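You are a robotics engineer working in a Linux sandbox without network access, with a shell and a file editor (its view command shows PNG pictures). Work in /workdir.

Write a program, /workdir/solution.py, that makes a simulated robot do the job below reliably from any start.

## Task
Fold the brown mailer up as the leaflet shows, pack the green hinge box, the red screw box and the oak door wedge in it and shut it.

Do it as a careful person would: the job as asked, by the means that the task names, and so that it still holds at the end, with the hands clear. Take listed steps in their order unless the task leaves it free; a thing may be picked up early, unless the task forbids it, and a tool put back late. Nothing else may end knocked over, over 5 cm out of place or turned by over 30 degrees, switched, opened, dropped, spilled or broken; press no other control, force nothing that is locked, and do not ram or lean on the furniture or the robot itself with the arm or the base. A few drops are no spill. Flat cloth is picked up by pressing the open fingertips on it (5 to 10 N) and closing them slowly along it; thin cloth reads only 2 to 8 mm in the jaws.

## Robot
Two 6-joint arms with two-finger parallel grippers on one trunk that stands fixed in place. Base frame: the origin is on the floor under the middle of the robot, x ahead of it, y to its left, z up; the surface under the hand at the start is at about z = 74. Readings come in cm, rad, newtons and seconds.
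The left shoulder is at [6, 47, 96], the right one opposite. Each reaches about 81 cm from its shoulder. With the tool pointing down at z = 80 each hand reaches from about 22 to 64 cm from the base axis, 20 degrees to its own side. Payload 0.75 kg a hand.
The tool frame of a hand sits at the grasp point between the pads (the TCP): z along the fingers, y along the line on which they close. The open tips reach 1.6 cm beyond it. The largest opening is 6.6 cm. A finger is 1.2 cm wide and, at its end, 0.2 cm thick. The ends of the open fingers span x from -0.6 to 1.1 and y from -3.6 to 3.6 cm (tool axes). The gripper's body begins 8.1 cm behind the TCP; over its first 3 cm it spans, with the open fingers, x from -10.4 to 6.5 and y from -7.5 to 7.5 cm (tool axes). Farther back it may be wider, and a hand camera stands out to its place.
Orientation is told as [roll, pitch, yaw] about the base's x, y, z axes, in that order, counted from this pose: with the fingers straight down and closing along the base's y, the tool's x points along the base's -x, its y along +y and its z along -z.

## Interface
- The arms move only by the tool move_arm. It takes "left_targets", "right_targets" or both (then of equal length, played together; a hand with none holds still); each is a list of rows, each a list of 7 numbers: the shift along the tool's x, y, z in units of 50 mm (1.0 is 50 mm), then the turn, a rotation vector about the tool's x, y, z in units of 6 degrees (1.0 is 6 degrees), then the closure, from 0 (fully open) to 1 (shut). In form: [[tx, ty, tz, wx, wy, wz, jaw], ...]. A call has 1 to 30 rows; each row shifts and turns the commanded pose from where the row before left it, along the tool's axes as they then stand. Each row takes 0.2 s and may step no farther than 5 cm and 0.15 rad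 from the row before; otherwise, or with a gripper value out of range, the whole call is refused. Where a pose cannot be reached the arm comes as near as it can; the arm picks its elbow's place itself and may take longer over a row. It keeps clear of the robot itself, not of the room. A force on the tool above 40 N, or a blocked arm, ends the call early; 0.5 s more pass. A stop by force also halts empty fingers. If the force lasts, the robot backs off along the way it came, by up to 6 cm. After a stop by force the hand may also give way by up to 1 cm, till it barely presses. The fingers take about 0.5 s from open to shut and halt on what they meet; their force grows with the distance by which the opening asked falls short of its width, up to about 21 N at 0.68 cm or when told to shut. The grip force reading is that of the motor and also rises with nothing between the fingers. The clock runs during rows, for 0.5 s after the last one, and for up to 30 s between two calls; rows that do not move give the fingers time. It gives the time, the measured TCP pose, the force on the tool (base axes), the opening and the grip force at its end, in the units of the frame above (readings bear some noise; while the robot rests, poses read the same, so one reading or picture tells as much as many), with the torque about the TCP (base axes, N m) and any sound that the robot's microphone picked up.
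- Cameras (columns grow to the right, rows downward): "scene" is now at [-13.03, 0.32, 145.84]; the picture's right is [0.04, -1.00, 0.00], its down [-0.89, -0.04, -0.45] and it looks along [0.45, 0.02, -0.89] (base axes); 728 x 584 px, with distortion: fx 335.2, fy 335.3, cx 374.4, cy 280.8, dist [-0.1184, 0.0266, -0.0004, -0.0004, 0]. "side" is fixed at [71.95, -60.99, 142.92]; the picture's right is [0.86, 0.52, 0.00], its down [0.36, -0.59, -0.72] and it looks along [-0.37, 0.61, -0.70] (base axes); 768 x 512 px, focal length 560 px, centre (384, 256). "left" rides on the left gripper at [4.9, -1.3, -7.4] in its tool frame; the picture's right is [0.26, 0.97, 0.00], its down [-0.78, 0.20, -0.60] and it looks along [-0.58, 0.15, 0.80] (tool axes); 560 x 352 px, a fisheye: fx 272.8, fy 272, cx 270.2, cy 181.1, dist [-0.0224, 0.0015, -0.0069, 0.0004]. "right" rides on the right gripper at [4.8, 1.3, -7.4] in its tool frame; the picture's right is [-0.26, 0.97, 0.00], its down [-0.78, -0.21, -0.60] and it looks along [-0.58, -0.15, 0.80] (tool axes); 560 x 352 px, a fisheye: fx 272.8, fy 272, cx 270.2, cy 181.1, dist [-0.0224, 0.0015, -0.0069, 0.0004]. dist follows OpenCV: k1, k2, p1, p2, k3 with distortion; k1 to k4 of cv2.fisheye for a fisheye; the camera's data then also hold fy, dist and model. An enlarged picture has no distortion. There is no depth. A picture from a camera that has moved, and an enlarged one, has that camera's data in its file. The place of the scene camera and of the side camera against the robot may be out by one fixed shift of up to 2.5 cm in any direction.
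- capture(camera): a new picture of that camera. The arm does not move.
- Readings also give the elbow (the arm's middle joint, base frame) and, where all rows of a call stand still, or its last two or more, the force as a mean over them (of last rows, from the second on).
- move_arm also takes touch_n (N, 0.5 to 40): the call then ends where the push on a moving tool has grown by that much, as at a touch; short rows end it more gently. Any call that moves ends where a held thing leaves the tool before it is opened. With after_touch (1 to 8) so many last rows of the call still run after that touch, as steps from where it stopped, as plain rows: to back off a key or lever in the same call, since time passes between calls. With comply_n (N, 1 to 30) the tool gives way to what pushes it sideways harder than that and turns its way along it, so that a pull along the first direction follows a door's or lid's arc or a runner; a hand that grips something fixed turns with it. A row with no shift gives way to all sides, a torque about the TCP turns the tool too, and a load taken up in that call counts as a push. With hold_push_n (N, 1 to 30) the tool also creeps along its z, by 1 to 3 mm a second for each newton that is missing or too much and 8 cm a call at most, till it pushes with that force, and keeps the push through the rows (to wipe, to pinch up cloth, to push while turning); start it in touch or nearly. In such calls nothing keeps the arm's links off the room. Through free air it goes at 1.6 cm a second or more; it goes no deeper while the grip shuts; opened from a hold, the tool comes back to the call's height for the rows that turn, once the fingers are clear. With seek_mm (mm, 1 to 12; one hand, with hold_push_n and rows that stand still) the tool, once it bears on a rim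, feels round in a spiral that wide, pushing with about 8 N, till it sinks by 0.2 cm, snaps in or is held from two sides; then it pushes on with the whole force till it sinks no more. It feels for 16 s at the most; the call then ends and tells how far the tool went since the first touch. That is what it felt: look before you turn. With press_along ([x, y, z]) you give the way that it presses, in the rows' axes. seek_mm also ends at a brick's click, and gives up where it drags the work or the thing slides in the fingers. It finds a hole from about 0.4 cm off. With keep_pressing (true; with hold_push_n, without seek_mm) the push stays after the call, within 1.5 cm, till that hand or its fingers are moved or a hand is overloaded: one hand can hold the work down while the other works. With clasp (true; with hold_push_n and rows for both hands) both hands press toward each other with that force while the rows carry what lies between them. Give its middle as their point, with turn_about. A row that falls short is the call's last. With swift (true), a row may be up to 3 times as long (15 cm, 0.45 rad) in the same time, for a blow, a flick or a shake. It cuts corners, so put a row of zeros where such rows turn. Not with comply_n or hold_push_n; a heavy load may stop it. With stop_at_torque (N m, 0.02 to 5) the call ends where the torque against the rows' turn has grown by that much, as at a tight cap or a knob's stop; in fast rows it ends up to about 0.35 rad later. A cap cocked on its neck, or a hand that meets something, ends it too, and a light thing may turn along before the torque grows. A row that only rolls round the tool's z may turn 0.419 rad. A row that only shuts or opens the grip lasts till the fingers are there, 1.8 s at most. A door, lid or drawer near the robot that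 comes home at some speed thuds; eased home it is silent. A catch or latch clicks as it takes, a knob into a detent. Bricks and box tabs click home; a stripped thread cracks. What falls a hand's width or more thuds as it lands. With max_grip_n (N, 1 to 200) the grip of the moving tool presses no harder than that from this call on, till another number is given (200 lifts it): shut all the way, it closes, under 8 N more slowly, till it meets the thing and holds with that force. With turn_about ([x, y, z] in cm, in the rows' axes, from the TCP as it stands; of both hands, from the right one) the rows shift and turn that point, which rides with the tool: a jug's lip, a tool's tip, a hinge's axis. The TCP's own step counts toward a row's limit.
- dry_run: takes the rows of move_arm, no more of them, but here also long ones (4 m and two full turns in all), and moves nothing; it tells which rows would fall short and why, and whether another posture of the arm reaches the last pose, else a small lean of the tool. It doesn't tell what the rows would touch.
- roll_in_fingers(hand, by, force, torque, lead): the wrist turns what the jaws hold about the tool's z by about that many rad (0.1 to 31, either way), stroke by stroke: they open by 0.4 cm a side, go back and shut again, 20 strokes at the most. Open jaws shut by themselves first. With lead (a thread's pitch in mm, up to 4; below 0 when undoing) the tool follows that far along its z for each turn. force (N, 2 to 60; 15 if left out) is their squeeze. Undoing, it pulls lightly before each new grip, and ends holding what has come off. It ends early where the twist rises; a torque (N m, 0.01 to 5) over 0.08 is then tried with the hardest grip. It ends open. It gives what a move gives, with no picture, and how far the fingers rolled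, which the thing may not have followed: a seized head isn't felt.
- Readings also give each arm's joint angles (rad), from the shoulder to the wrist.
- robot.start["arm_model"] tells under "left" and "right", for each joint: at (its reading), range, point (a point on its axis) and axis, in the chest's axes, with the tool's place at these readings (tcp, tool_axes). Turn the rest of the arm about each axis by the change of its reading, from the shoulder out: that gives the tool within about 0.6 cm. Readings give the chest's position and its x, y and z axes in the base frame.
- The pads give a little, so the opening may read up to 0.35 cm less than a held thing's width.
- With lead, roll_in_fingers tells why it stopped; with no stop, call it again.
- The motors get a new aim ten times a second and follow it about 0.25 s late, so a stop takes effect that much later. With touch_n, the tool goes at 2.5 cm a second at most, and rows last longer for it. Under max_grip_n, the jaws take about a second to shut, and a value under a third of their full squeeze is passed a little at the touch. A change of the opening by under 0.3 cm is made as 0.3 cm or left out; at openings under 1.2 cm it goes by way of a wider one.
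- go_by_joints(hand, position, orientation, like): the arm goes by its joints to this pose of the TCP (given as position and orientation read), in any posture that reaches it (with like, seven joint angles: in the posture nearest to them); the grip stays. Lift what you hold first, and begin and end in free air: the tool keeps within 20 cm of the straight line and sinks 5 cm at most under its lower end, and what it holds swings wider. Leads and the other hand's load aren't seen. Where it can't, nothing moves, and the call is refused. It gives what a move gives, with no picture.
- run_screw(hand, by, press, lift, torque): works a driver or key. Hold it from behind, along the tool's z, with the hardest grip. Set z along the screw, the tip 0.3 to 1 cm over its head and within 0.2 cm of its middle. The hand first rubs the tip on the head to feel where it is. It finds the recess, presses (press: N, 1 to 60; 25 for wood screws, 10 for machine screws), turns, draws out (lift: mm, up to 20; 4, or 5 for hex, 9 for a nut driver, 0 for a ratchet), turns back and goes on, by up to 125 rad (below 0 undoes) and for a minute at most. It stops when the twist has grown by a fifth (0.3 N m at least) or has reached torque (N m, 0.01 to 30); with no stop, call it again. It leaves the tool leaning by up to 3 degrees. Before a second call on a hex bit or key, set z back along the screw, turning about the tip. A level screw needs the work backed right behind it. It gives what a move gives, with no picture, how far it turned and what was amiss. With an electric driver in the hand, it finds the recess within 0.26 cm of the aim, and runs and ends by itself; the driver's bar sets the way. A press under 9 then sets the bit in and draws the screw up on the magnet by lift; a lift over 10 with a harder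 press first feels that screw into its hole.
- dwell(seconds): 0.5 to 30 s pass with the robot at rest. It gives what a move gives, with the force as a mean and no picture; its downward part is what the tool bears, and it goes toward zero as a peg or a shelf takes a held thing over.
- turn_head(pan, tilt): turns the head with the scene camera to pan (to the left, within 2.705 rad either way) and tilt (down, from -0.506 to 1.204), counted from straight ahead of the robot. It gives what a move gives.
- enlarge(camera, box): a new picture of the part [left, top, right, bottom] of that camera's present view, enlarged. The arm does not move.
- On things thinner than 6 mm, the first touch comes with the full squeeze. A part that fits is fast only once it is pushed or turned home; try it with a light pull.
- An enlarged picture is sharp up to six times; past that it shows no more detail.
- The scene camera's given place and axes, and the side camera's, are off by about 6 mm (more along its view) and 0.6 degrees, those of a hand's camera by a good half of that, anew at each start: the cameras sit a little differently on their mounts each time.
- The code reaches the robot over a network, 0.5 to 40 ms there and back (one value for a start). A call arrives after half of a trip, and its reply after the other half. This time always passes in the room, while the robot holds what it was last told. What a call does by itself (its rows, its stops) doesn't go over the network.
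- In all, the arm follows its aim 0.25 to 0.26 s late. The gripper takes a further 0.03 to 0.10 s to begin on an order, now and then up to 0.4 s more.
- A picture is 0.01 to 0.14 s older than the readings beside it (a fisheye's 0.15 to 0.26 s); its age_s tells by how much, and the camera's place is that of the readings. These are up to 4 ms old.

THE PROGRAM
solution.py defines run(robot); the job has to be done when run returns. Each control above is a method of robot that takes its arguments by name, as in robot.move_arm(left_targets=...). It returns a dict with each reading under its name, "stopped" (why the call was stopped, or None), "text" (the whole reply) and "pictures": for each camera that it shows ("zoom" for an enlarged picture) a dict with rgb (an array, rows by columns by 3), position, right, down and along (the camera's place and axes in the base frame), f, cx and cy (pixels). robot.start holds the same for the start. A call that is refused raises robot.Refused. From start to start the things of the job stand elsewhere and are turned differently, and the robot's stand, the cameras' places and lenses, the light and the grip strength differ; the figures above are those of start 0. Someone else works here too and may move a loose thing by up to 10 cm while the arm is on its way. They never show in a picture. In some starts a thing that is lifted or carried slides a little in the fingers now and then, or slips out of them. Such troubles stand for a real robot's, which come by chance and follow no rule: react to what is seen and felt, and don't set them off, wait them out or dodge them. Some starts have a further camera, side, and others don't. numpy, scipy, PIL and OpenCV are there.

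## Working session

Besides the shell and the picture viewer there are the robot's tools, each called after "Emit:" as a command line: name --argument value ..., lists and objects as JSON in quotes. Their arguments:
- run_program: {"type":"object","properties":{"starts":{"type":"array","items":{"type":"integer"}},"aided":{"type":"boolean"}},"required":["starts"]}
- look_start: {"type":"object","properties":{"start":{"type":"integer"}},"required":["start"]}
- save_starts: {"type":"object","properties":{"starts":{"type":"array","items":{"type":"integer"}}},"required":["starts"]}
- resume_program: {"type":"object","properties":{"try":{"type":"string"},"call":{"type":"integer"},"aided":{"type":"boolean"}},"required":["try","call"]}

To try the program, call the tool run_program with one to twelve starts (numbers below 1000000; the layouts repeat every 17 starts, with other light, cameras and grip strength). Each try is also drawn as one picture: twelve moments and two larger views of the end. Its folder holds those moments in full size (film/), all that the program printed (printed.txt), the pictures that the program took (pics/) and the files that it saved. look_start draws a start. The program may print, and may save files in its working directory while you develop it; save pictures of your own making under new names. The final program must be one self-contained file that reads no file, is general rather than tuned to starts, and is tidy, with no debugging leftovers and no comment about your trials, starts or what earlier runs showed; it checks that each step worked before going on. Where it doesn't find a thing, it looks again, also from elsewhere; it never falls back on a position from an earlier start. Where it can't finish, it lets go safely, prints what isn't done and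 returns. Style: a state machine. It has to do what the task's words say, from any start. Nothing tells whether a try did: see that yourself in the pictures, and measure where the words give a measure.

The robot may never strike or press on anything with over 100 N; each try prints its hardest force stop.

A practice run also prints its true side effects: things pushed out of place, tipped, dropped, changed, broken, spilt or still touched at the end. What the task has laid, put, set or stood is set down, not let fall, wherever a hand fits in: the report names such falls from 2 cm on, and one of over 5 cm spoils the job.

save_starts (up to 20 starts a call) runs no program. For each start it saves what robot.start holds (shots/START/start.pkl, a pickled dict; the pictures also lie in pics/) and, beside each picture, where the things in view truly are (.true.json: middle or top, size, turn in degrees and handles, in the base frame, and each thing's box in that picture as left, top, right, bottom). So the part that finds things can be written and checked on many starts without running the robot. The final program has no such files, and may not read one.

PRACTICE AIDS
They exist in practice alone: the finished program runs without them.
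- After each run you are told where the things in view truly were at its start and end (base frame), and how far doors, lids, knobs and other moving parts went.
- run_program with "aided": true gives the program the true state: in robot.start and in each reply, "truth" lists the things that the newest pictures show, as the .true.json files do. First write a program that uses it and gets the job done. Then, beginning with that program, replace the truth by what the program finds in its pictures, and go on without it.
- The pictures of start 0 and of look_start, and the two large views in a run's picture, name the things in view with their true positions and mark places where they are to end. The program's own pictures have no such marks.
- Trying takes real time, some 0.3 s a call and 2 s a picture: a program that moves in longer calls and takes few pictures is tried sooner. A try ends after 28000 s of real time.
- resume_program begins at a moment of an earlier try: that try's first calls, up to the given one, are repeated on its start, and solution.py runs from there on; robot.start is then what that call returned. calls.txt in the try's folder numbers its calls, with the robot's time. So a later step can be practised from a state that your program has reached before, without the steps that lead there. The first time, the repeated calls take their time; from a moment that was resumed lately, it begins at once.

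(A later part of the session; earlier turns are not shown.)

```bash
cd /workdir; cat src/p2_card.py src/p3_room.py
```

```text
# --------------------------------------------------------------------------
# The mailer
# --------------------------------------------------------------------------

CARD = 0.3
FLOOR_X, FLOOR_Y = 9.58, 5.65
EAR_X, RIDGE_X, INNER_X, STRIP_X = 9.23, 15.89, 16.57, 22.7
LID_Y, TUCK_Y, END_Y = 11.94, 22.9, 28.8
WING_X, WING_END = 8.43, 13.84
WALL = 6.28

# A panel of the flat blank: the panel it hangs on, a point and the axis of its crease, and its outline.
Panel = namedtuple("Panel", "parent point axis outline")


def make_panels():
    def flip(outline, x, y):
        return [(u * x, v * y) for u, v in outline]

    def whole(half):
        return half + flip(half, -1, 1)[::-1]

    ear = [(EAR_X, 6.03), (14.2, 6.03), (14.47, 6.33), (14.47, 10.23), (12.0, 11.62), (EAR_X, 11.83)]
    wing = [(WING_X, 12.26), (9.7, 12.45), (11.1, 13.35), (12.42, 14.82), (WING_END, 16.75), (WING_END, 20.36),
            (WING_X, 22.42)]
    inner = [(INNER_X, 5.42), (STRIP_X, 5.17), (STRIP_X, 4.03), (22.95, 3.9), (22.95, 2.03), (STRIP_X, 1.9)]
    panels = {
        "floor": (None, (0, 0), (0, 0), whole([(FLOOR_X, -FLOOR_Y), (FLOOR_X, FLOOR_Y)])),
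        "front wall": ("floor", (0, -FLOOR_Y), (-1, 0),
                       whole([(EAR_X, -FLOOR_Y), (EAR_X, -12.05), (1.06, -12.05), (0.86, -11.4), (0.4, -11.04)])),
        "back wall": ("floor", (0, FLOOR_Y), (1, 0), whole([(EAR_X, FLOOR_Y), (EAR_X, LID_Y)])),
        "lid": ("back wall", (0, LID_Y), (1, 0), whole([(WING_X, LID_Y), (WING_X, TUCK_Y)])),
        "tuck flap": ("lid", (0, TUCK_Y), (1, 0),
                      whole([(8.0, TUCK_Y), (8.0, 26.75), (7.75, 27.75), (7.0, 28.5), (6.0, END_Y)])),
    }
    for hand, s in SIGN.items():
        for name, parent, x, outline in (
                ("front ear", "front wall", EAR_X, flip(ear, 1, -1)),
                ("back ear", "back wall", EAR_X, ear),
                ("lid wing", "lid", WING_X, wing),
                ("outer wall", "floor", FLOOR_X, [(FLOOR_X, -5.83), (RIDGE_X, -5.83), (RIDGE_X, 5.83), (FLOOR_X, 5.83)]),
                ("wall top", f"{hand} outer wall", RIDGE_X,
                 [(RIDGE_X, -5.43), (INNER_X, -5.42), (INNER_X, 5.42), (RIDGE_X, 5.43)]),
                ("inner wall", f"{hand} wall top", INNER_X, inner + flip(inner, 1, -1)[::-1])):
            panels[f"{hand} {name}"] = (parent, (s * x, 0), (0, -s), flip(outline, s, 1))
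    return {name: Panel(parent, vec(*point, CARD / 2), vec(*axis, 0), np.c_[outline, np.full(len(outline), CARD / 2)])
            for name, (parent, point, axis, outline) in panels.items()}


PANELS = make_panels()


class Spot(namedtuple("Spot", "tip axes gap finger push", defaults=(0.0, None, NO_PUSH))):
    """Where the fingertips are to be in a thing's frame, written for the right hand.

    With finger (a direction) the tip is that of the finger on that side, else the middle between both.
    """

    def moved(self, x, y, z):
        return self._replace(tip=self.tip + vec(x, y, z))

    def at_height(self, z):
        return self._replace(tip=vec(*self.tip[:2], z))

    def backed(self, distance):
        return self._replace(tip=self.tip - distance * self.axes[:, 2])

    def pushing(self, x, y, z):
        return self._replace(push=vec(x, y, z))

    def opened(self, gap):
        return self._replace(gap=gap)


class Place:
    """A frame on the table."""

    def __init__(self, x, y, yaw):
        self.x, self.y, self.yaw = x, y, yaw
        self.origin, self.axes = vec(x, y, TABLE_Z), about_z(yaw)

    def near(self, other, distance, turn):
        return np.linalg.norm(self.origin - other.origin) < distance and abs(wrap(self.yaw - other.yaw)) < turn

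    def way(self, spot, hand=RIGHT):
        """The way point for a spot, which is mirrored for the left hand."""
        side = 0 if spot.finger is None else np.sign(spot.axes[:, 1] @ spot.finger)
        tcp = spot.tip - spot.axes @ vec(0, side * spot.gap / 2, TIP)
        turn = self.axes * [SIGN[hand], 1, 1]
        return Way(self.origin + turn @ tcp, turn @ spot.axes * [1, SIGN[hand], 1], spot.gap, turn @ spot.push)

    def spot(self, arm, finger=None, measured=False):
        """The spot that an arm was sent to, or at which it is measured."""
        (p, R), gap = (arm.pose(), arm.width) if measured else (arm.pose(arm.q), arm.gap)
        back = (self.axes * [SIGN[arm.name], 1, 1]).T
        axes = back @ R * [1, SIGN[arm.name], 1]
        side = 0 if finger is None else np.sign(axes[:, 1] @ finger)
        return Spot(back @ (p - self.origin) + axes @ vec(0, side * gap / 2, TIP), axes, arm.gap, finger)


class Mailer(Place):
    """Where the mailer lies and how far its creases are folded."""

    def __init__(self, x, y, yaw, folds=None):
        super().__init__(x, y, yaw)
        self.folds = {name: 0.0 for name in PANELS if name != "floor"} | dict(folds or {})

    def folded(self, folds):
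        return Mailer(self.x, self.y, self.yaw, self.folds | folds)

    def moved_to(self, place):
        return Mailer(place.x, place.y, place.yaw, self.folds)

    def frames(self):
        """For each panel, the turn and shift that take it from the flat blank to the base frame."""
        out = {"floor": (self.axes, self.origin)}
        for name, panel in PANELS.items():
            if panel.parent:
                turn, shift = out[panel.parent]
                fold = rot(panel.axis * np.radians(self.folds[name]))
                out[name] = turn @ fold, shift + turn @ (panel.point - fold @ panel.point)
        return out

    def outlines(self):
        return {name: PANELS[name].outline @ turn.T + shift for name, (turn, shift) in self.frames().items()}

    def lid_angle(self):
        """The lid's angle from the table behind the box: 90 upright, 180 shut."""
        return self.folds["back wall"] + self.folds["lid"]

    def roll(self, hand):
        """How far an inner wall is turned from its outer wall: 180 when rolled over."""
        return self.folds[f"{hand} wall top"] + self.folds[f"{hand} inner wall"]


def on_panel(name, folds, x, y, under=0.0):
    """Where a point of the flat blank comes to in the mailer's frame, and how its panel is turned."""
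    turn, shift = Mailer(0, 0, 0, folds).frames()[name]
    return turn @ vec(x, y, CARD / 2 - under) + shift - TABLE_Z * UP, turn
# --------------------------------------------------------------------------
# Keeping clear
# --------------------------------------------------------------------------

DECK_X, DECK_Z = 17.5, 83.0   # front edge and top of the robot's own deck
LEAFLET_LEAN = 30
MARGIN = 1.8


def block(xs, ys, zs):
    """Points all through a box, no more than about 2.5 cm apart."""
    grids = np.meshgrid(*(np.linspace(a, b, int((b - a) / 2.6) + 2) for a, b in (xs, ys, zs)))
    return np.stack(grids, -1).reshape(-1, 3)


def finger_points():
    back = np.linspace(0, 8.6, 6)
    spans = np.interp(back, [0, 6.8, 8.6], [-0.5, -2.7, -2]), np.interp(back, [0, 5.1, 6.6, 8.6], [0.6, 1.6, 2.8, 1.8])
    faces = np.interp(back, [0, 8.1], [0, 0.65]), np.interp(back, [0, 5, 7.1], [0.15, 2.3, 2.55])
    return np.vstack([np.c_[x, y, TIP - back] for x in spans for y in faces])


FINGER = finger_points()
GRIPPER = {hand: np.vstack([block((-1.8, 1.8), (-7.5, 7.5), (-9.8, -7)),
                            block((3.8, 6.1), (1.3 * s - 1.2, 1.3 * s + 1.2), (-8.7, -6.7)),
                            block((-10.4, -6), (-2.1, 2.1), (-13.7, -9.2)),
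                            block((-6, -3.5), (-1.2, 1.2), (-13, -10.5)),
                            block((-2.5, 2.5), (-2.5, 2.5), (-22, -11))]) for hand, s in SIGN.items()}
FOREARM = block((-1.2, 1.2), (-1.2, 1.2), (-1.2, 1.2)) * 2


def arm_points(arm, q, gap):
    """Points on the fingers, the gripper and the forearm."""
    p, R, _, joints = arm.chain(q)
    finger = FINGER + [0, gap / 2, 0]
    tool = np.vstack([finger, finger * [1, -1, 1], GRIPPER[arm.name]]) @ R.T + p
    return np.vstack([tool, *(FOREARM + spot for spot in np.linspace(joints[2], joints[4], 8))]) + arm.shift


def panel_distance(points, outline):
    """The least distance of points from a panel, both as in the flat blank."""
    low, high = outline.min(0) - 3, outline.max(0) + 3
    points = points[((points > low) & (points < high)).all(1)]
    polygon = outline[:, :2].astype(np.float32)
    return min((np.hypot(min(0, cv2.pointPolygonTest(polygon, (x, y), True)), z - CARD / 2)
                for x, y, z in points.tolist()), default=3)


class Room:
    """What the arms have to keep clear of, and ways round it."""

    def __init__(self, body):
        self.body = body
        self.mailer = None
        self.leaflet_x = 60.0
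        self.floor = TABLE_Z + 1.0

    def clearance(self, points, panels, other):
        ahead, above = points[:, 0] - DECK_X, points[:, 2] - DECK_Z
        gaps = [np.where((ahead > 0) & (above > 0), np.hypot(ahead, above), np.maximum(ahead, above)).min(),
                points[:, 2].min() - self.floor,
                ((self.leaflet_x - points[:, 0]) * cos(LEAFLET_LEAN) + (points[:, 2] - TABLE_Z) * sin(LEAFLET_LEAN)).min(),
                other.query(points, distance_upper_bound=6)[0].min() - 1]
        gaps += [panel_distance((points - shift) @ turn, outline) for turn, shift, outline in panels]
        return np.minimum(gaps, MARGIN)

    def route(self, hand, goal, other_posture):
        """Postures that lead a hand to a way point through free air, or None."""
        arm, other = self.body.arms[hand], self.body.arms[OTHER[hand]]
        other = cKDTree(arm_points(other, other_posture, other.gap))
        panels = [(turn, shift, PANELS[name].outline) for name, (turn, shift) in self.mailer.frames().items()
                  if turn[2, 2] < 0.99 or abs(shift[2] - TABLE_Z) > 0.5] if self.mailer else []
        gap = max(arm.gap, goal.gap)

        def room_at(q):
            return self.clearance(arm_points(arm, q, gap), panels, other)

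        nodes = [arm.q, arm.posture(goal), arm.posture(parked(hand))]
        if nodes[1] is None:
            raise Trouble(f"the {hand} arm has no posture for the next step")
        outward = vec(0, -SIGN[hand], 0)
        for q in nodes[:2]:
            p, R = arm.pose(q)
            for shift in (-7 * R[:, 2], vec(0, 0, 7), vec(0, 0, 7) + 8 * outward, vec(0, 0, 4) + 16 * outward,
                          vec(-4, 0, 14), vec(-4, 0, 14) + 14 * outward):
                nodes.append(arm.solve(Way(p + shift, R, gap, NO_PUSH), q))
        nodes = [q for q in nodes if q is not None]
        rooms = [room_at(q) for q in nodes]
        tips = [arm.pose(q)[0] for q in nodes]

        def length(i, j):
            return np.linalg.norm(tips[i] - tips[j]) + 14 * np.abs(nodes[i] - nodes[j]).max()

        def free(i, j):
            least = np.minimum(rooms[i] if i < 2 else MARGIN, rooms[j] if j < 2 else MARGIN)
            least = least - np.clip(least / 4, 0.02, 0.3)
            return all((room_at(q) >= least).all()
                       for q in np.linspace(nodes[j], nodes[i], int(length(i, j) / 2) + 2)[:-1])

        queue, reached = [(0, [0])], set()
        while queue:
            cost, path = heapq.heappop(queue)
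            if path[-1] in reached or len(path) > 1 and not free(*path[-2:]):
                continue
            if path[-1] == 1:
                return [nodes[k] for k in path[1:]]
            reached.add(path[-1])
            for k in set(range(len(nodes))) - reached:
                heapq.heappush(queue, (cost + length(path[-1], k) + 3, path + [k]))
        return None

    def travel(self, goals):
        """Bring hands to way points through free air: together where that is safe, else in turn."""
        arms = self.body.arms
        for order in (list(goals), list(goals)[::-1]):
            postures, routes = {hand: arms[hand].q for hand in HANDS}, {}
            for hand in order:
                routes[hand] = self.route(hand, goals[hand], postures[OTHER[hand]])
                if routes[hand] is None:
                    break
                postures[hand] = routes[hand][-1]
            else:
                paths = {hand: arms[hand].swing(routes[hand], goals[hand].gap) for hand in order}
                for turn in [order] if self.apart(paths) else [[hand] for hand in order]:
                    self.body.play({hand: paths[hand] for hand in turn})
                return
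        raise Trouble(f"no free way for the {' and '.join(goals)} hand")

    def apart(self, paths):
        """Whether two paths can be played at the same time."""
        for k in range(max(map(len, paths.values())) if len(paths) > 1 else 0):
            left, right = (arm_points(self.body.arms[hand], *paths[hand][min(k, len(paths[hand]) - 1)][:2])
                           for hand in HANDS)
            if cKDTree(left).query(right)[0].min() < 3:
                return False
        return True


def parked(hand, tcp=(33, 36, 93)):
    return Way(tcp * vec(1, -SIGN[hand], 1), aim(0, 90), FULL_GAP, NO_PUSH)
```

```bash
cd /workdir; cat src/p8_bench.py src/p9_job.py
```

```text
# --------------------------------------------------------------------------
# Hands at the mailer
# --------------------------------------------------------------------------

WIDE = 6.5
SQUARE = -90                                                   # the yaw at which the lid lies away from the robot
FLOOR_HOLD = Spot(vec(2, -1.7, CARD), aim(180, 74), 1.8)
WATCH = Spot(vec(25, -2, 17), aim(180, 72), FULL_GAP)


def both(spots):
    return {hand: spots for hand in HANDS}


class Bench:
    """Moves told in the mailer's frame, and the knowledge of where it is."""

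    def __init__(self, robot):
        self.body = Body(robot)
        self.arms, self.room, self.sight = self.body.arms, Room(self.body), Sight(self.body)

    @property
    def mailer(self):
        return self.room.mailer

    def expect(self, folds):
        self.room.mailer = self.mailer.folded(folds)

    def glance(self):
        """Find the mailer's place anew while the hands are at it."""
        self.room.mailer = self.sight.track(self.mailer)

    def inspect(self):
        """Stand back and see how the mailer lies and is folded."""
        self.travel(both(WATCH), Place(np.clip(self.mailer.x, 33, 44), np.clip(self.mailer.y, -8, 8), SQUARE))
        self.body.dwell(0.5)
        self.room.mailer = self.sight.inspect(self.mailer)

    def spot(self, hand, finger=None, measured=False):
        return self.mailer.spot(self.arms[hand], finger, measured)

    def move(self, spots, step=1.0, turn_step=0.1, frame=None, **options):
        """Move hands along straight lines through a list of spots each."""
        frame = frame or self.mailer
        self.body.move({hand: [frame.way(spot, hand) for spot in path] for hand, path in spots.items()},
                       step, turn_step, **options)

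    def travel(self, spots, frame=None):
        self.room.travel({hand: (frame or self.mailer).way(spot, hand) for hand, spot in spots.items()})

    def approach(self, spots, frame=None):
        """Travel to the mailer and make sure that it is still there."""
        before = self.mailer
        self.travel(spots, frame)
        self.glance()
        if not self.mailer.near(before, 1.5, 6):
            raise Trouble("the mailer has been moved")

    def land(self, spots, frame=None):
        """Lower fingertips till they bear on something; gives the spots at the heights reached."""
        frame, landed = frame or self.mailer, {}
        self.move({hand: [spot.moved(0, 0, 1.2)] for hand, spot in spots.items()}, 1.5, frame=frame)
        for depth in (0.3, 0.8, 1.3):
            self.move({hand: [spots[hand].moved(0, 0, -depth)] for hand in spots if hand not in landed}, 0.5, frame=frame)
            for hand, spot in spots.items():
                height = frame.spot(self.arms[hand], spot.finger, measured=True).tip[2]
                if hand not in landed and height > spot.tip[2] - depth + 0.35:
                    landed[hand] = spot.at_height(height)
            if len(landed) == len(spots):
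                break
        if any(hand not in landed or abs(landed[hand].tip[2] - spot.tip[2]) > 0.9 for hand, spot in spots.items()):
            raise Trouble("the fingertips did not meet what they should")
        return landed

    def hold(self, hand, spot, force, above, ready, to_land=None):
        """Press the mailer down with one hand, the other standing ready or landing as well."""
        self.approach({hand: spot.moved(0, 0, above), OTHER[hand]: ready})
        landed = self.land({hand: spot} | ({OTHER[hand]: to_land} if to_land else {}))
        self.move({hand: [landed[hand].pushing(0, 0, -force)]})
        self.glance()
        return landed

    def let_go(self, hand, *shift):
        spot = self.spot(hand)
        self.move({hand: [spot, spot.moved(0, 0, 0.8), spot.moved(*shift)]}, 2.0)

    def drag(self, spot, start, goal):
        """Slide the mailer under both hands, which go from one frame to another."""
        self.approach(both(spot.moved(0, 0, 4)), start)
        pressed = {hand: [spot.pushing(0, 0, -7)] for hand, spot in self.land(both(spot), start).items()}
        self.move(pressed, frame=start)
        turn = wrap(goal.yaw - start.yaw)
        frames = [Place(*(start.origin + (goal.origin - start.origin) * part)[:2], start.yaw + turn * part)
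                  for part in np.linspace(0, 1, 2 + int(abs(turn) / 8))[1:]]
        self.body.move({hand: [frame.way(pressed[hand][0], hand) for frame in frames] for hand in HANDS}, 1.0, 0.05)
        self.move({hand: [pressed[hand][0].pushing(0, 0, 0), spot.moved(0, 0, 4)] for hand in HANDS}, 2.0, frame=goal)
        x, y, _ = goal.origin + about_z(turn) @ (self.mailer.origin - start.origin)
        self.room.mailer = self.mailer.moved_to(Place(x, y, self.mailer.yaw + turn))

    def lift_edge(self, hand, holder, above, hinge, outward, length, axes, top):
        """Crease a panel that lies flat: the outer finger leans on its edge and takes it up by friction.

        The other hand holds the blank against that, and still does so at the end.
        """
        def at(angle, inward=0, upward=0, beyond=-0.3):
            tip = hinge + (length + beyond) * (outward * cos(angle) + UP * sin(angle))
            return Spot(tip, axes, WIDE, outward, UP * upward - outward * inward)

        other, outside = OTHER[hand], at(0, beyond=0.8)
        landed = self.hold(other, holder, 16, above, outside.moved(0, 0, 3), outside)
        hinge, held = hinge + UP * landed[hand].tip[2], self.spot(other)

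        def against(force):
            return held._replace(push=0.4 * force * outward * [-1, 1, 1] - 16 * UP)

        seating = [(5, -2), (6, 0), (6, 0), (6, 0), (4, -4), (4, -5), (7, -3)]
        self.move({hand: [at(0, *push) for push in seating], other: [against(push[0]) for push in seating]}, 0.4)
        angles = np.r_[1.5, 4, np.arange(7, top + 1, 6)]
        forces = 7 / np.maximum(cos(angles), 0.72)
        self.move({hand: [at(angle, force * cos(angle), min(angle / 15, 1.5) - 0.8 * force * sin(angle))
                          for angle, force in zip(angles, forces)]}, 0.7)
        self.body.dwell(4)
        self.move({hand: [at(top - 10, 4), at(top - 20, 2), at(top - 30), at(0, beyond=2).moved(0, 0, 2.5)],
                   other: [against(0)]})
        return landed[hand].tip[2]
# --------------------------------------------------------------------------
# The job
# --------------------------------------------------------------------------

BLANK_MIDDLE = vec(0, 4.8, 0)   # the blank turns within 25 cm of this point
WORK_WIDTH = 36                 # the hands need the table this far to either side
BACK_WALL_PLACE = Place(36.3, 0, SQUARE)
LOWER, UPPER = vec(1, 0, -1), vec(-1, 0, 1)
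ENDS = {"front": -1, "back": 1}


def strip_point(wall, roll, along, under=0.15):
    """A point on a side's inner wall, its outer wall being raised and itself rolled by the given angles."""
    ridge = vec(FLOOR_X, 0, CARD / 2) + (RIDGE_X - FLOOR_X) * slope(wall) + (INNER_X - RIDGE_X) * slope(wall + roll / 2)
    return ridge + along * slope(wall + roll) - under * slope(wall + roll + 90)


def astride(pitch, lean=0):
    """Tool axes with the jaws closing across a side wall."""
    return aim(180, pitch, 90) @ about_y(lean)


def lid_folds(lid, wing=0, tuck=0):
    return {"back wall": 90, "lid": lid - 90, "left lid wing": wing, "right lid wing": wing, "tuck flap": tuck}


class Job(Bench):
    """The state machine: next_state chooses from what was last seen, and each state does one step."""

    def __init__(self, robot):
        super().__init__(robot)
        self.first_place = self.work_place = None
        self.items, self.packed = {}, []
        self.tries = Counter()

    def next_state(self):
        if self.mailer is None:
            return self.survey,
        if self.sight.arm_errors is None:
            return self.calibrate,
        return self.next_fold() or self.next_to_pack() or self.next_at_lid()

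    def next_fold(self):
        mailer, folds = self.mailer, self.mailer.folds
        flat = [hand for hand in HANDS if mailer.roll(hand) + folds[f"{hand} outer wall"] < 8]
        ears = [(hand, end) for hand in HANDS[::-1] for end in ENDS if folds[f"{hand} {end} ear"] < 72]
        if len(flat) == 2:
            for item, place in self.items.items():
                if abs(place.y) < WORK_WIDTH:
                    return self.set_aside, item
            if folds["back wall"] < 22:
                if not mailer.near(self.first_place, 2.5, 6):
                    return self.place_blank,
                return (self.lift_wing if folds["left lid wing"] < 11 else self.raise_lid),
            place = BACK_WALL_PLACE if folds["back wall"] < 72 and len(ears) == 4 else self.work_place
            if not mailer.near(place, 1.2 if folds["front wall"] < 55 else 2.5, 5 if folds["front wall"] < 55 else 8):
                return self.slide_blank, place
        if len(ears) == 4:
            if folds["back wall"] < 72:
                return self.fold_back_wall,
            if folds["front wall"] < 72:
                return (self.lift_front_wall if folds["front wall"] < 12 else self.fold_front_wall),
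        if ears:
            return self.fold_ear, *ears[0]
        for hand in HANDS:
            if hand in flat:
                return self.curl_side, hand
            if folds[f"{hand} outer wall"] < 24:
                return self.raise_side, hand
        if min(map(mailer.roll, HANDS)) < 168:
            if folds["back wall"] < 82 and self.tries["straighten_back_wall",] <= self.tries["roll_sides",]:
                return self.straighten_back_wall,
            return self.roll_sides,
        for hand in HANDS:
            if not self.tries["press_ridge", hand]:
                return self.press_ridge, hand
        return None

    def next_to_pack(self):
        return next(((self.pack, item) for item in ITEMS if item not in self.packed), None)

    def next_at_lid(self):
        folds, lid = self.mailer.folds, self.mailer.lid_angle()
        if min(folds[f"{hand} lid wing"] for hand in HANDS) < 75 or lid < 112:
            return self.fold_wings,
        if folds["tuck flap"] < 30:
            return self.crease_tuck_flap,
        if folds["tuck flap"] < 75:
            return self.tuck_in,
        return (self.press_lid,) if lid < 175 else None

    # Getting ready

    def survey(self):
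        """Find the blank, the leaflet, the table's edge and the things to pack."""
        self.stand_aside()
        tries = self.tries["survey",] - 1
        self.body.note(self.body.robot.turn_head(pan=0.2 * (0, 1, -1)[tries % 3], tilt=0.95))
        blank = self.sight.find_blank()
        if blank is None:
            raise Trouble("the blank is not to be seen")
        view = TopView(self.sight.whole, blank)
        self.room.mailer, self.room.leaflet_x = blank, view.leaflet_foot()
        self.first_place = Place(np.clip(self.room.leaflet_x - 30.5, 31.5, 37), 0, SQUARE)
        self.work_place = Place(max(39.5, view.near_edge() + 15), 0, SQUARE)

    def stand_aside(self):
        self.room.travel({hand: parked(hand, (28, 46, 97)) for hand in HANDS})

    def calibrate(self):
        """Show the blank to both hands' cameras from many postures."""
        x, y, _ = self.mailer.origin + self.mailer.axes @ BLANK_MIDDLE
        frame, shots = Place(np.clip(x - 5, 34, 42), np.clip(y, -6, 6), SQUARE), []
        self.room.floor = TABLE_Z + 2.5
        for hand in HANDS:
            for tip, angles in CALIBRATION_VIEWS:
                try:
                    self.travel({hand: Spot(vec(*tip), aim(*angles), FULL_GAP)}, frame)
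                except Trouble:
                    continue
                self.body.dwell(0.5)
                shots.append(self.sight.shot(hand))
            self.stand_aside()
        self.room.floor = TABLE_Z + 1.0
        before, self.room.mailer = self.mailer, self.sight.find_blank()
        if self.mailer is None or not self.mailer.near(before, 0.3, 1):
            raise Trouble("the blank has been moved")
        self.room.mailer = self.sight.calibrate(shots, self.mailer)
        self.find_items()

    def place_blank(self):
        """Turn and slide the flat blank till its lid points away from the robot."""
        turn = np.clip(wrap(SQUARE - self.mailer.yaw), -64, 64)
        start, goal = (Place(*(place.origin + place.axes @ BLANK_MIDDLE)[:2], SQUARE + sign * turn / 2)
                       for place, sign in ((self.mailer, -1), (self.first_place, 1)))
        self.drag(Spot(vec(9, 0, CARD), aim(180, 80)), start, goal)

    def slide_blank(self, place):
        self.drag(Spot(vec(11.5, -0.8, CARD), aim(180, 80)), self.mailer, place)

    # Back and front walls

    def lift_wing(self):
        """Bend one wing of the lid up a little, to get a finger under it."""
        self.lift_edge(LEFT, Spot(vec(3, 18.3, CARD), aim(150, 65), 4), 4,
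                       vec(WING_X, 18.5, 0), OUTWARD, WING_END - WING_X, astride(76), 55)
        self.let_go(RIGHT, 0, 0, 5)
        self.expect({"left lid wing": 20})

    def raise_lid(self):
        """Take the lid by that wing and swing it up with the back wall, so that a finger fits behind them."""
        def at(angle, force=0):
            folds = {"back wall": angle, "right lid wing": np.interp(angle, [0, 110], [40, 5])}
            tip, turn = on_panel("right lid wing", folds, 10.9, 15.9)
            return Spot(tip, turn @ aim(180 + angle / 5.6, 0, -90), push=about_x(angle) @ UP * force)

        under = Spot(vec(10.7, 15.9, 0.75), aim(180, 40, -90), 5, OUTWARD)
        self.hold(RIGHT, Spot(vec(-1, -3.8, CARD), aim(90, 66), 4), 12, 5, under.moved(6, 0, 2.5))
        self.move({LEFT: [under.moved(4.3, 0, 0), under.moved(2.3, 0, -0.15), under]}, 0.8)
        self.move({LEFT: [under.moved(0, 0, 0.75).opened(0)]}, 0.15)
        self.pinch(LEFT)
        self.move({LEFT: [at(angle, 1 + angle / 50) for angle in range(5, 111, 5)]}, 1.2, 0.12)
        self.body.dwell(1)
        self.move({LEFT: [at(angle) for angle in range(105, 49, -5)]}, 1.5, 0.14)
        self.body.grip(LEFT, 5)
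        self.move({LEFT: [at(50).opened(5).backed(7)]}, 2.0)
        self.let_go(RIGHT, 0, 0, 5)
        self.expect({"back wall": 42, "left lid wing": 12})

    def pinch(self, *hands):
        self.move({hand: [self.spot(hand).opened(0)] * 3 for hand in hands})
        if not all(0.08 < self.arms[hand].width < 0.7 for hand in hands):
            raise Trouble("the jaws hold no card")

    def fold_back_wall(self):
        """Push the back wall far over from behind, so that it springs back to upright."""
        def at(angle, radius, azimuth, pitch, force=0):
            tip = about_x(angle) @ vec(6, radius, -0.45) + vec(0, FLOOR_Y, CARD / 2)
            return Spot(tip, aim(180 + azimuth, pitch), push=about_x(angle) @ UP * force)

        rows = ramp([(25, 11, 6, 8, 0), (45, 11, 10, 6, 0), (65, 9, 18, 12, 1.5), (90, 6.2, 22, 22, 4),
                     (110, 5.4, 22, 30, 5), (125, 5.4, 22, 33, 7), (150, 5.4, 22, 38, 11)], 5,
< truncated lines 308-349 >
..., outer, force):
            along, across = vec(0, s * cos(wall), sin(wall)), vec(0, -s * sin(wall), cos(wall))
            radial, ahead = (cos(a) * OUTWARD + sin(a) * across for a in (angle, angle + 90))
            x, y, _ = vec(EAR_X, s * FLOOR_Y, 0) + 1.5 * along + 3.3 * radial - 0.25 * ahead
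            return Spot(vec(x, y, 1.6), axes, np.clip(outer - s * y, 0, WIDE), inner, force * ahead * [1, 1, 0])

        behind = Spot(vec(12.6, s * 8.4, 1.6), axes, 0.9, inner)
        self.hold(OTHER[hand], FLOOR_HOLD, 12, 8.5, behind.moved(4.4, 0, 0.4))
        self.move({hand: [behind]}, 2.0)
        rows = ramp([(0, wall, 9.3, 0), (45, wall, 9.3, 1), (100, wall, 9.2, 2), (125, wall + 4, 7.4, 1.5),
                     (150, 88, 5.85, 0)], 10)
        self.move({hand: [at(*row) for row in rows]}, 0.8)
        self.body.dwell(8)
        self.move({hand: [Spot(vec(x, s * 5.85, 1.6), axes, gap, -inner)
                          for x, gap in ((6.5, 2.6), (7.2, 3.3), (9, 3.5), (12, 3.5), (16.5, 3.5))]}, 0.8)
        self.let_go(OTHER[hand], 0, 0, 8.5)
        self.expect({f"{hand} {end} ear": 88})

    def curl_side(self, hand):
        """Bend the end of a side up a little, to get a finger under it."""
        self.lift_edge(hand, FLOOR_HOLD, 8.5, vec(INNER_X, -0.7, 0), OUTWARD, STRIP_X - INNER_X, astride(74), 49)
        self.let_go(OTHER[hand], 0, 0, 8.5)
        self.expect({f"{hand} inner wall": 10, f"{hand} wall top": 5})

    def raise_side(self, hand):
        """Lift a side from below, so that its outer wall stays well off the table."""
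        under = Spot(vec(21.9, 0, 0), astride(48), WIDE, LOWER)
        landed = self.hold(OTHER[hand], FLOOR_HOLD, 16, 8.5, under.moved(2.5, 0, 2.5), under.moved(2.2, 0, 0))
        under = under.at_height(landed[hand].tip[2] + 0.25)
        self.move({hand: [under.moved(1.5, 0, 0), under]})
        rows = ramp([(0, 18, 4.8, 0, 48, WIDE), (5, 35, 4, 1, 48, WIDE), (15, 45, 3.3, 1.5, 48, WIDE),
                     (35, 50, 3, 2, 48, WIDE), (70, 55, 3, 2.5, 35, 4.5)], 5)
        path = [Spot(strip_point(wall, roll, along, 0.2), astride(pitch), gap, LOWER, force * slope(wall + roll + 90))
                for wall, roll, along, force, pitch, gap in rows]
        self.move({hand: path}, 0.8)
        self.body.dwell(6)
        self.move({hand: path[:3:-2] + [under.moved(0.3, 0, 4), under.moved(4.3, 0, 5)]}, 1.2)
        self.let_go(OTHER[hand], 0, 0, 8.5)
        self.expect({f"{hand} outer wall": 36, f"{hand} inner wall": 12, f"{hand} wall top": 3})

    def straighten_back_wall(self):
        """Push the back wall upright again by the lid, or its ears are in the inner walls' way."""
        behind = Spot(vec(5, FLOOR_Y + 18 / np.tan(np.radians(self.mailer.lid_angle())) + 3.5, 18), aim(170, 40))
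        self.hold(RIGHT, FLOOR_HOLD, 14, 8.5, behind)
        self.move({LEFT: [behind._replace(tip=vec(5, 2, 17))]})
        self.body.dwell(5)
        self.move({LEFT: [behind._replace(tip=vec(5, 14, 18))]}, 0.7)
        self.move({LEFT: [behind._replace(tip=vec(18, 14, 20))]}, 2.0)
        self.let_go(RIGHT, 0, 0, 8.5)
        self.expect({"back wall": 83, "lid": 4})

    def roll_sides(self):
        """Raise both outer walls and roll the inner walls over the ears, down to their slots."""
        def at(_, wall, roll, along, pitch, lean, play, inward, downward):
            tip = strip_point(wall, roll, along)
            gap = np.clip((FLOOR_X + CARD / 2 + play - tip[0]) / sin(pitch), 0, WIDE) if wall > 85 else WIDE
            return Spot(tip, astride(pitch, lean), gap, UPPER, vec(-inward, 0, -downward))

        rows = ramp([(0, 34, 15, 3, 35, 0, 3, 0, 0), (4, 60, 22, 3, 35, 0, 3, 1.5, -0.5),
                     (8, 86, 40, 3, 35, 0, 1.5, 2.5, 1.5), (11, 88, 70, 2.8, 50, 0, 0.4, 2, 4),
                     (14, 88, 95, 2.7, 70, -3, 0, 0, 6), (17, 88, 115, 2.8, 81, -18, 0, 0, 7),
                     (20, 88, 135, 3, 84, -24, -0.1, 0, 8), (24, 89, 165, 3.5, 88, -25, -0.2, 0, 8),
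                     (26, 90, 180, 4.2, 90, -25, -0.1, 0, 8)], 1)
        self.approach(both(Spot(vec(21, 0, 8), astride(35), 5, UPPER)))
        self.move(both([at(*row) for row in rows]), 0.8, 0.06)
        down = Spot(vec(9.28, 0, 1), astride(90, -25), 0.9)
        self.move(both([down.pushing(0, 0, -8)] * 2), 0.5)
        self.move(both([down.opened(1.6), down.opened(3), down.opened(3)]))
        self.move(both([down.opened(3).moved(0, 0, 8)]), 1.5)
        self.expect({f"{hand} {panel}": 90 for hand in HANDS for panel in ("outer wall", "wall top", "inner wall")})

    def press_ridge(self, hand):
        """Press the top of a side down till the tabs of its inner wall sit in their slots."""
        top = Spot(vec(8.85, -2.2, 6.65), aim(180, 88), 2)
        self.approach({hand: top.moved(0, 0, 2.5)})
        for force in (8, 18):
            self.move({hand: [top, top.pushing(0, 0, -force)]}, 0.7)
        self.move({hand: [top, top.moved(0, 0, 2.5)]})

    # Packing

    def find_items(self):
        self.stand_aside()
        view = TopView(self.sight.scene(), self.mailer)
        found = {item: view.find(item, view.x < self.room.leaflet_x) for item in ITEMS if item not in self.packed}
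        self.items = {item: place for item, place in found.items() if place}

    def grasp_way(self, hand, place, gap):
        """The way point that takes a thing lying at a place by its long sides."""
        arm, options = self.arms[hand], []
        for turn in (0, 180):
            way = place.way(Spot(vec(0.13 * cos(turn), 0, 0.45), aim(turn, 106), gap))
            q = arm.posture(way)
            if q is not None:
                room = self.room.clearance(arm_points(arm, q, gap)[len(FINGER) * 2:], [], cKDTree([[0, 0, 0]])).min()
                options.append((room < 0.8, abs(q[5] - SIGN[hand]), way))
        if not options:
            raise Trouble(f"the {hand} hand cannot reach {np.round(place.origin)}")
        return min(options, key=lambda option: option[:2])[2]

    def pick(self, item):
        """Take a thing off the table; gives the hand and the way point at which it was taken."""
        if item not in self.items:
            raise Trouble(f"the {item.name} is not to be seen")
        place, gap = self.items[item], min(FULL_GAP, item.size[1] + 2.4)
        hand = LEFT if place.y > 0 else RIGHT
        for _ in range(3):
            way = self.grasp_way(hand, place, gap)
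            self.room.travel({hand: way._replace(p=way.p + 6 * UP, gap=FULL_GAP)})
            self.body.dwell(0.5)
            view = TopView(self.sight.hand(hand), self.mailer)
            before, place = place, view.find(item, np.hypot(view.x - place.x, view.y - place.y) < 17)
            if place is None:
                raise Trouble(f"the {item.name} is not under the hand")
            if np.linalg.norm(place.origin - before.origin) < 1.5 and abs(wrap(place.yaw - before.yaw, 180)) < 15:
                break
        way = self.grasp_way(hand, place, gap)
        self.room.travel({hand: way._replace(p=way.p + 3.5 * UP)})
        self.body.move({hand: [way]}, 1.2)
        self.body.grip(hand, 0)
        if not 0.8 < self.arms[hand].width < item.size[1] + 0.5:
            raise Trouble(f"the jaws missed the {item.name}")
        return hand, way._replace(gap=0)

    def set_aside(self, item):
        """Put a thing that lies where the hands have to work further out."""
        place = self.items[item]
        taken = [other.origin for name, other in self.items.items() if name != item]
        spots = [Place(x, y * np.sign(place.y), 0) for y in (42, 47, 52) for x in range(int(self.work_place.x) - 8, 54, 2)]
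        goal = min(spots, key=lambda spot: np.linalg.norm(spot.origin - place.origin) + 10 * sum(
            max(0, 11 - np.linalg.norm(spot.origin - other)) for other in taken))
        hand, start = self.pick(item)
        end = self.grasp_way(hand, goal, 0)
        self.body.move({hand: [start._replace(p=start.p + 3 * UP)]}, carrying=True)
        self.room.travel({hand: end._replace(p=end.p + 3 * UP)})
        self.body.move({hand: [end]}, 1.0, carrying=True)
        self.body.grip(hand, FULL_GAP)
        self.body.move({hand: [end._replace(p=end.p + 5 * UP, gap=FULL_GAP)]})
        self.find_items()

    def pack(self, item):
        """Lay a thing on the floor of the box."""
        self.find_items()
        hand, start = self.pick(item)
        self.body.move({hand: [start._replace(p=start.p + 9 * UP)]}, carrying=True)
        x, width = item.slot * SIGN[hand], self.arms[hand].width
        tilt = -12 * np.sign(x) * (abs(x) > 2)
        down = Spot(vec(x, 0.4, CARD + 0.45 + width / 2 * sin(abs(tilt))), about_y(tilt) @ aim(-90, 106))
        rise = about_y(tilt) @ UP
        self.approach({hand: down.moved(*9 * rise)})
        if self.arms[hand].width < width - 0.5:
            raise Trouble(f"the {item.name} has slipped out")
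        self.move({hand: [down.moved(*rise), down.moved(*0.1 * rise)]}, 1.2, carrying=True)
        self.body.grip(hand, width + 0.8)
        self.move({hand: [down.opened(width + 0.8).moved(*9 * rise)]}, 1.5)
        self.packed.append(item)

    # The lid

    def fold_wings(self):
        """Fold both wings square and carry the lid down by them till they are inside the box."""
        def at(lid, wing, gap=0, out=0):
            tip, turn = on_panel("right lid wing", lid_folds(lid, wing), WING_X + 2.8, LID_Y + 7.2, out)
            return Spot(tip, turn @ aim(258, 0, 90), gap)

        lid = self.mailer.lid_angle()
        wings = {hand: self.mailer.folds[f"{hand} lid wing"] for hand in HANDS}
        self.approach({hand: at(lid, wings[hand], 4).backed(5) for hand in HANDS})
        self.move({hand: [at(lid, wings[hand], 4)] for hand in HANDS}, 1.2)
        self.pinch(*HANDS)
        self.move({hand: [at(lid, wing) for wing in np.linspace(wings[hand], 92, 8)]
                   + [at(angle, 92) for angle in np.linspace(lid, 122, 6)] for hand in HANDS}, 1.0, 0.08)
        self.room.mailer = self.mailer.moved_to(Place(36.5, -1, SQUARE))
        self.move(both([at(angle, 91) for angle in (122, 130, 138, 143, 148)]), 1.0, 0.08)
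        self.body.dwell(5)
        self.move(both([at(137, 89)]))
        self.move(both([at(137, 89, 2.2)] * 3))
        self.move(both([at(137, 89, 2.2).backed(4.5), at(135, 80, 2.2, 4).backed(7)]), 1.5)
        self.expect(lid_folds(128, 87))

    def hold_ridge(self, ready):
        """Hold the box by the top of its right side, the left hand standing ready."""
        top = Spot(vec(8.85, 2.4, 6.7), aim(180, 70), 3.5)
        self.approach({RIGHT: top.moved(2.7, 0, 1.3), LEFT: ready})
        self.move({RIGHT: [top.moved(0, 0, 0.9), top, top.pushing(-0.6, 0, -5), top.pushing(-1.7, 0, -14)]}, 0.7)
        if self.spot(RIGHT, measured=True).tip[2] < 6:
            raise Trouble("the hand slid off the side of the box")
        self.glance()

    def leave_ridge(self):
        spot = self.spot(RIGHT)
        self.move({RIGHT: [spot.moved(0.3, 0, 0), spot.moved(1.2, 0, 1.3), spot.moved(7, 0, 3.3)]})

    def crease_tuck_flap(self):
        """Pinch the tuck flap from the side and turn it past square."""
        def at(tuck, gap=0):
            tip, turn = on_panel("tuck flap", lid_folds(lid, tuck=tuck), 6.4, TUCK_Y + 3.1)
            return Spot(tip, turn @ aim(180, 0, -90), gap)

        lid, tuck = self.mailer.lid_angle(), self.mailer.folds["tuck flap"]
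        self.hold_ridge(at(tuck, 6).backed(6))
        self.move({LEFT: [at(tuck, 6)]}, 2.0)
        self.pinch(LEFT)
        self.move({LEFT: [at(angle) for angle in np.linspace(tuck, 102, 11)]})
        self.body.dwell(5)
        self.move({LEFT: [at(angle) for angle in (90, 75, 60, 48)]}, 1.5, 0.14)
        self.body.grip(LEFT, 2.5)
        self.move({LEFT: [at(48, 2.5).backed(9)]}, 2.0)
        self.leave_ridge()
        self.expect({"tuck flap": 47})

    def tuck_in(self):
        """Bend the tuck flap under with the lower finger and bring the lid down with the upper one."""
        def at(lid, tuck, pitch, play, force=0, downward=0, under=0.15):
            tip, flap = on_panel("tuck flap", lid_folds(lid, tuck=tuck), 1, TUCK_Y + 3.3, under)
            top, turn = on_panel("lid", lid_folds(lid), 1, TUCK_Y, 0.15)
            axes = aim(90, pitch, -90)
            gap = abs((top - tip) @ turn[:, 2] / (axes[:, 1] @ turn[:, 2]))
            return Spot(tip, axes, min(WIDE, gap + play), -UP, force * flap[:, 2] + downward * turn[:, 2])

        lid, tuck = self.mailer.lid_angle(), self.mailer.folds["tuck flap"]
        self.hold_ridge(at(lid, tuck, 52, 2, under=2.2))
        self.move({LEFT: [at(lid, tuck, 54, 2, under=0.5)]})
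        rows = [(lid + 2, tuck + 5, 56, 2, 1), (max(lid + 2, 134), 62, 57, 1.8, 2), (max(lid, 136), 74, 56, 1.5, 2.5),
                (138, 85, 55, 1.2, 3), (140, 98, 55, 0.6, 3.5), (141, 106, 55, 0.1, 4), (141, 114, 54, -0.1, 4, 1),
                (146, 114, 50, -0.1, 4, 2), (151, 114, 46, -0.1, 4, 2), (155, 113, 43, -0.1, 4, 2),
                (159, 112, 40, -0.1, 4, 2)]
        self.move({LEFT: [at(*row) for row in rows]}, 0.6)
        self.body.dwell(1)
        self.move({LEFT: [at(159, 112, 40, 0).backed(distance) for distance in (0, 6)]})
        self.leave_ridge()
        self.expect({"lid": 66, "tuck flap": 104})

    def press_lid(self):
        def at(lid, force=0, under=0.15):
            tip, _ = on_panel("lid", lid_folds(lid), 1, LID_Y + 9.3, under)
            return Spot(tip, aim(90, 65, -90), push=-force * UP)

        lid = min(self.mailer.lid_angle(), 170)
        self.hold_ridge(at(lid, under=2.5))
        self.move({LEFT: [at(*row) for row in ramp([(lid, 0), (174, 4), (183, 7)], 5)]}, 0.6)
        self.leave_ridge()
        self.body.dwell(6)
        self.move({LEFT: [at(180), at(180, under=4)]}, 0.7)
        self.expect(lid_folds(180, 89, 88))

    # Running

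    def back_off(self):
        """Let go and draw both hands back the way they point."""
        for hand, arm in self.arms.items():
            p, R = arm.pose()
            gap = min(FULL_GAP, arm.width + 2) if arm.width > arm.gap + 0.08 else arm.gap
            try:
                self.body.move({hand: [Way(p, R, gap, NO_PUSH)] * 3})
                self.body.move({hand: [Way(p - 6 * R[:, 2] + UP, R, gap, NO_PUSH)]})
            except Trouble as trouble:
                print(f"While backing off: {trouble}")

    def step(self, action, *arguments):
        try:
            action(*arguments)
        except Trouble as trouble:
            print(f"{action.__name__}: {trouble}")
            self.back_off()
        if self.sight.arm_errors is not None:
            self.inspect()

    def run(self):
        while state := self.next_state():
            name = state[0].__name__, *state[1:]
            self.tries[name] += 1
            if self.tries[name] > 5:
                print("Not done:", name)
                break
            self.step(*state)
        self.stand_aside()
```

```bash
cd /workdir; sed -n 175,232p src/p9_job.py
```

```text
    def fold_back_wall(self):
        """Push the back wall far over from behind, so that it springs back to upright."""
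        def at(angle, radius, azimuth, pitch, force=0):
            tip = about_x(angle) @ vec(6, radius, -0.45) + vec(0, FLOOR_Y, CARD / 2)
            return Spot(tip, aim(180 + azimuth, pitch), push=about_x(angle) @ UP * force)

        rows = ramp([(25, 11, 6, 8, 0), (45, 11, 10, 6, 0), (65, 9, 18, 12, 1.5), (90, 6.2, 22, 22, 4),
                     (110, 5.4, 22, 30, 5), (125, 5.4, 22, 33, 7), (150, 5.4, 22, 38, 11)], 5,
                    max(30, self.mailer.folds["back wall"] - 12))
        self.hold(RIGHT, Spot(vec(-1, -4.5, CARD), aim(90, 45), 4), 12, 4.5, at(*rows[0]).moved(11, 0, 0))
        self.move({LEFT: [at(*rows[0])]}, 2.0)
        self.move({LEFT: [at(*row) for row in rows]}, 1.0, 0.12)
        self.body.dwell(8)
        behind = at(68, 6, 22, 25)
        self.move({LEFT: [at(*row[:4]) for row in rows[::-1] if row[0] > 95] + [behind, behind.moved(11, 0, 1)]}, 1.5)
        self.let_go(RIGHT, 0, -0.5, 5)
        self.expect({"back wall": 80, "lid": -11})

    def lift_front_wall(self):
        self.lift_edge(LEFT, Spot(vec(8.9, 1.5, CARD), aim(180, 44), 2), 3,
                       vec(-4, -FLOOR_Y, 0), FRONT, 6.4, aim(90, 78, -90), 67)
        self.let_go(RIGHT, 1, 0, 3)
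        self.expect({"front wall": 30})

    def fold_front_wall(self):
        """Push the front wall far over with the outer finger."""
        def at(angle, out, height, gap, force):
            return Spot(vec(-2, -FLOOR_Y - out, height), about_y(18) @ aim(90, 78, -90), gap, FRONT,
                        about_x(-angle) @ UP * force)

        rows = ramp([(5, 7.2, 1, WIDE, 0), (25, 5.3, 1, WIDE, 0), (45, 3.8, 2.7, WIDE, 2), (73, 1.25, 4.2, WIDE, 3.5),
                     (90, 0.1, 4.7, 3, 4), (110, -1.5, 4.5, 2.5, 5), (125, -2.6, 4, 2.5, 7), (150, -4.1, 2.6, 2.5, 10)], 5,
                    np.clip(self.mailer.folds["front wall"] - 28, 5, 45))
        first = at(*rows[0, :4], 0)
        self.hold(RIGHT, Spot(vec(8.9, 1.5, CARD), aim(180, 44), 2), 16, 3, first.moved(0, 0, 4.5))
        self.move({LEFT: [first] + [at(*row) for row in rows],
                   RIGHT: [self.spot(RIGHT).pushing(0, -1, -16)]}, 0.8)
        self.body.dwell(8)
        self.move({LEFT: [at(*row[:3], 3.5, 0) for row in rows[::-1] if row[0] > 72] + [at(70, 2.2, 9, 3.5, 0)]}, 1.5)
        self.let_go(RIGHT, 1, 0, 3)
        self.expect({"front wall": 84})

    # Ears and sides

    def fold_ear(self, hand, end):
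        """Sweep an ear inward with one finger and pinch it against its wall with the other."""
        s, wall = ENDS[end], self.mailer.folds[f"{end} wall"]
        axes, inner = aim(180, 33) if s > 0 else aim(184, 38), vec(0, -s, 0)

        def at(angle, wall, outer, force):
            along, across = vec(0, s * cos(wall), sin(wall)), vec(0, -s * sin(wall), cos(wall))
            radial, ahead = (cos(a) * OUTWARD + sin(a) * across for a in (angle, angle + 90))
            x, y, _ = vec(EAR_X, s * FLOOR_Y, 0) + 1.5 * along + 3.3 * radial - 0.25 * ahead
            return Spot(vec(x, y, 1.6), axes, np.clip(outer - s * y, 0, WIDE), inner, force * ahead * [1, 1, 0])

        behind = Spot(vec(12.6, s * 8.4, 1.6), axes, 0.9, inner)
        self.hold(OTHER[hand], FLOOR_HOLD, 12, 8.5, behind.moved(4.4, 0, 0.4))
        self.move({hand: [behind]}, 2.0)
```

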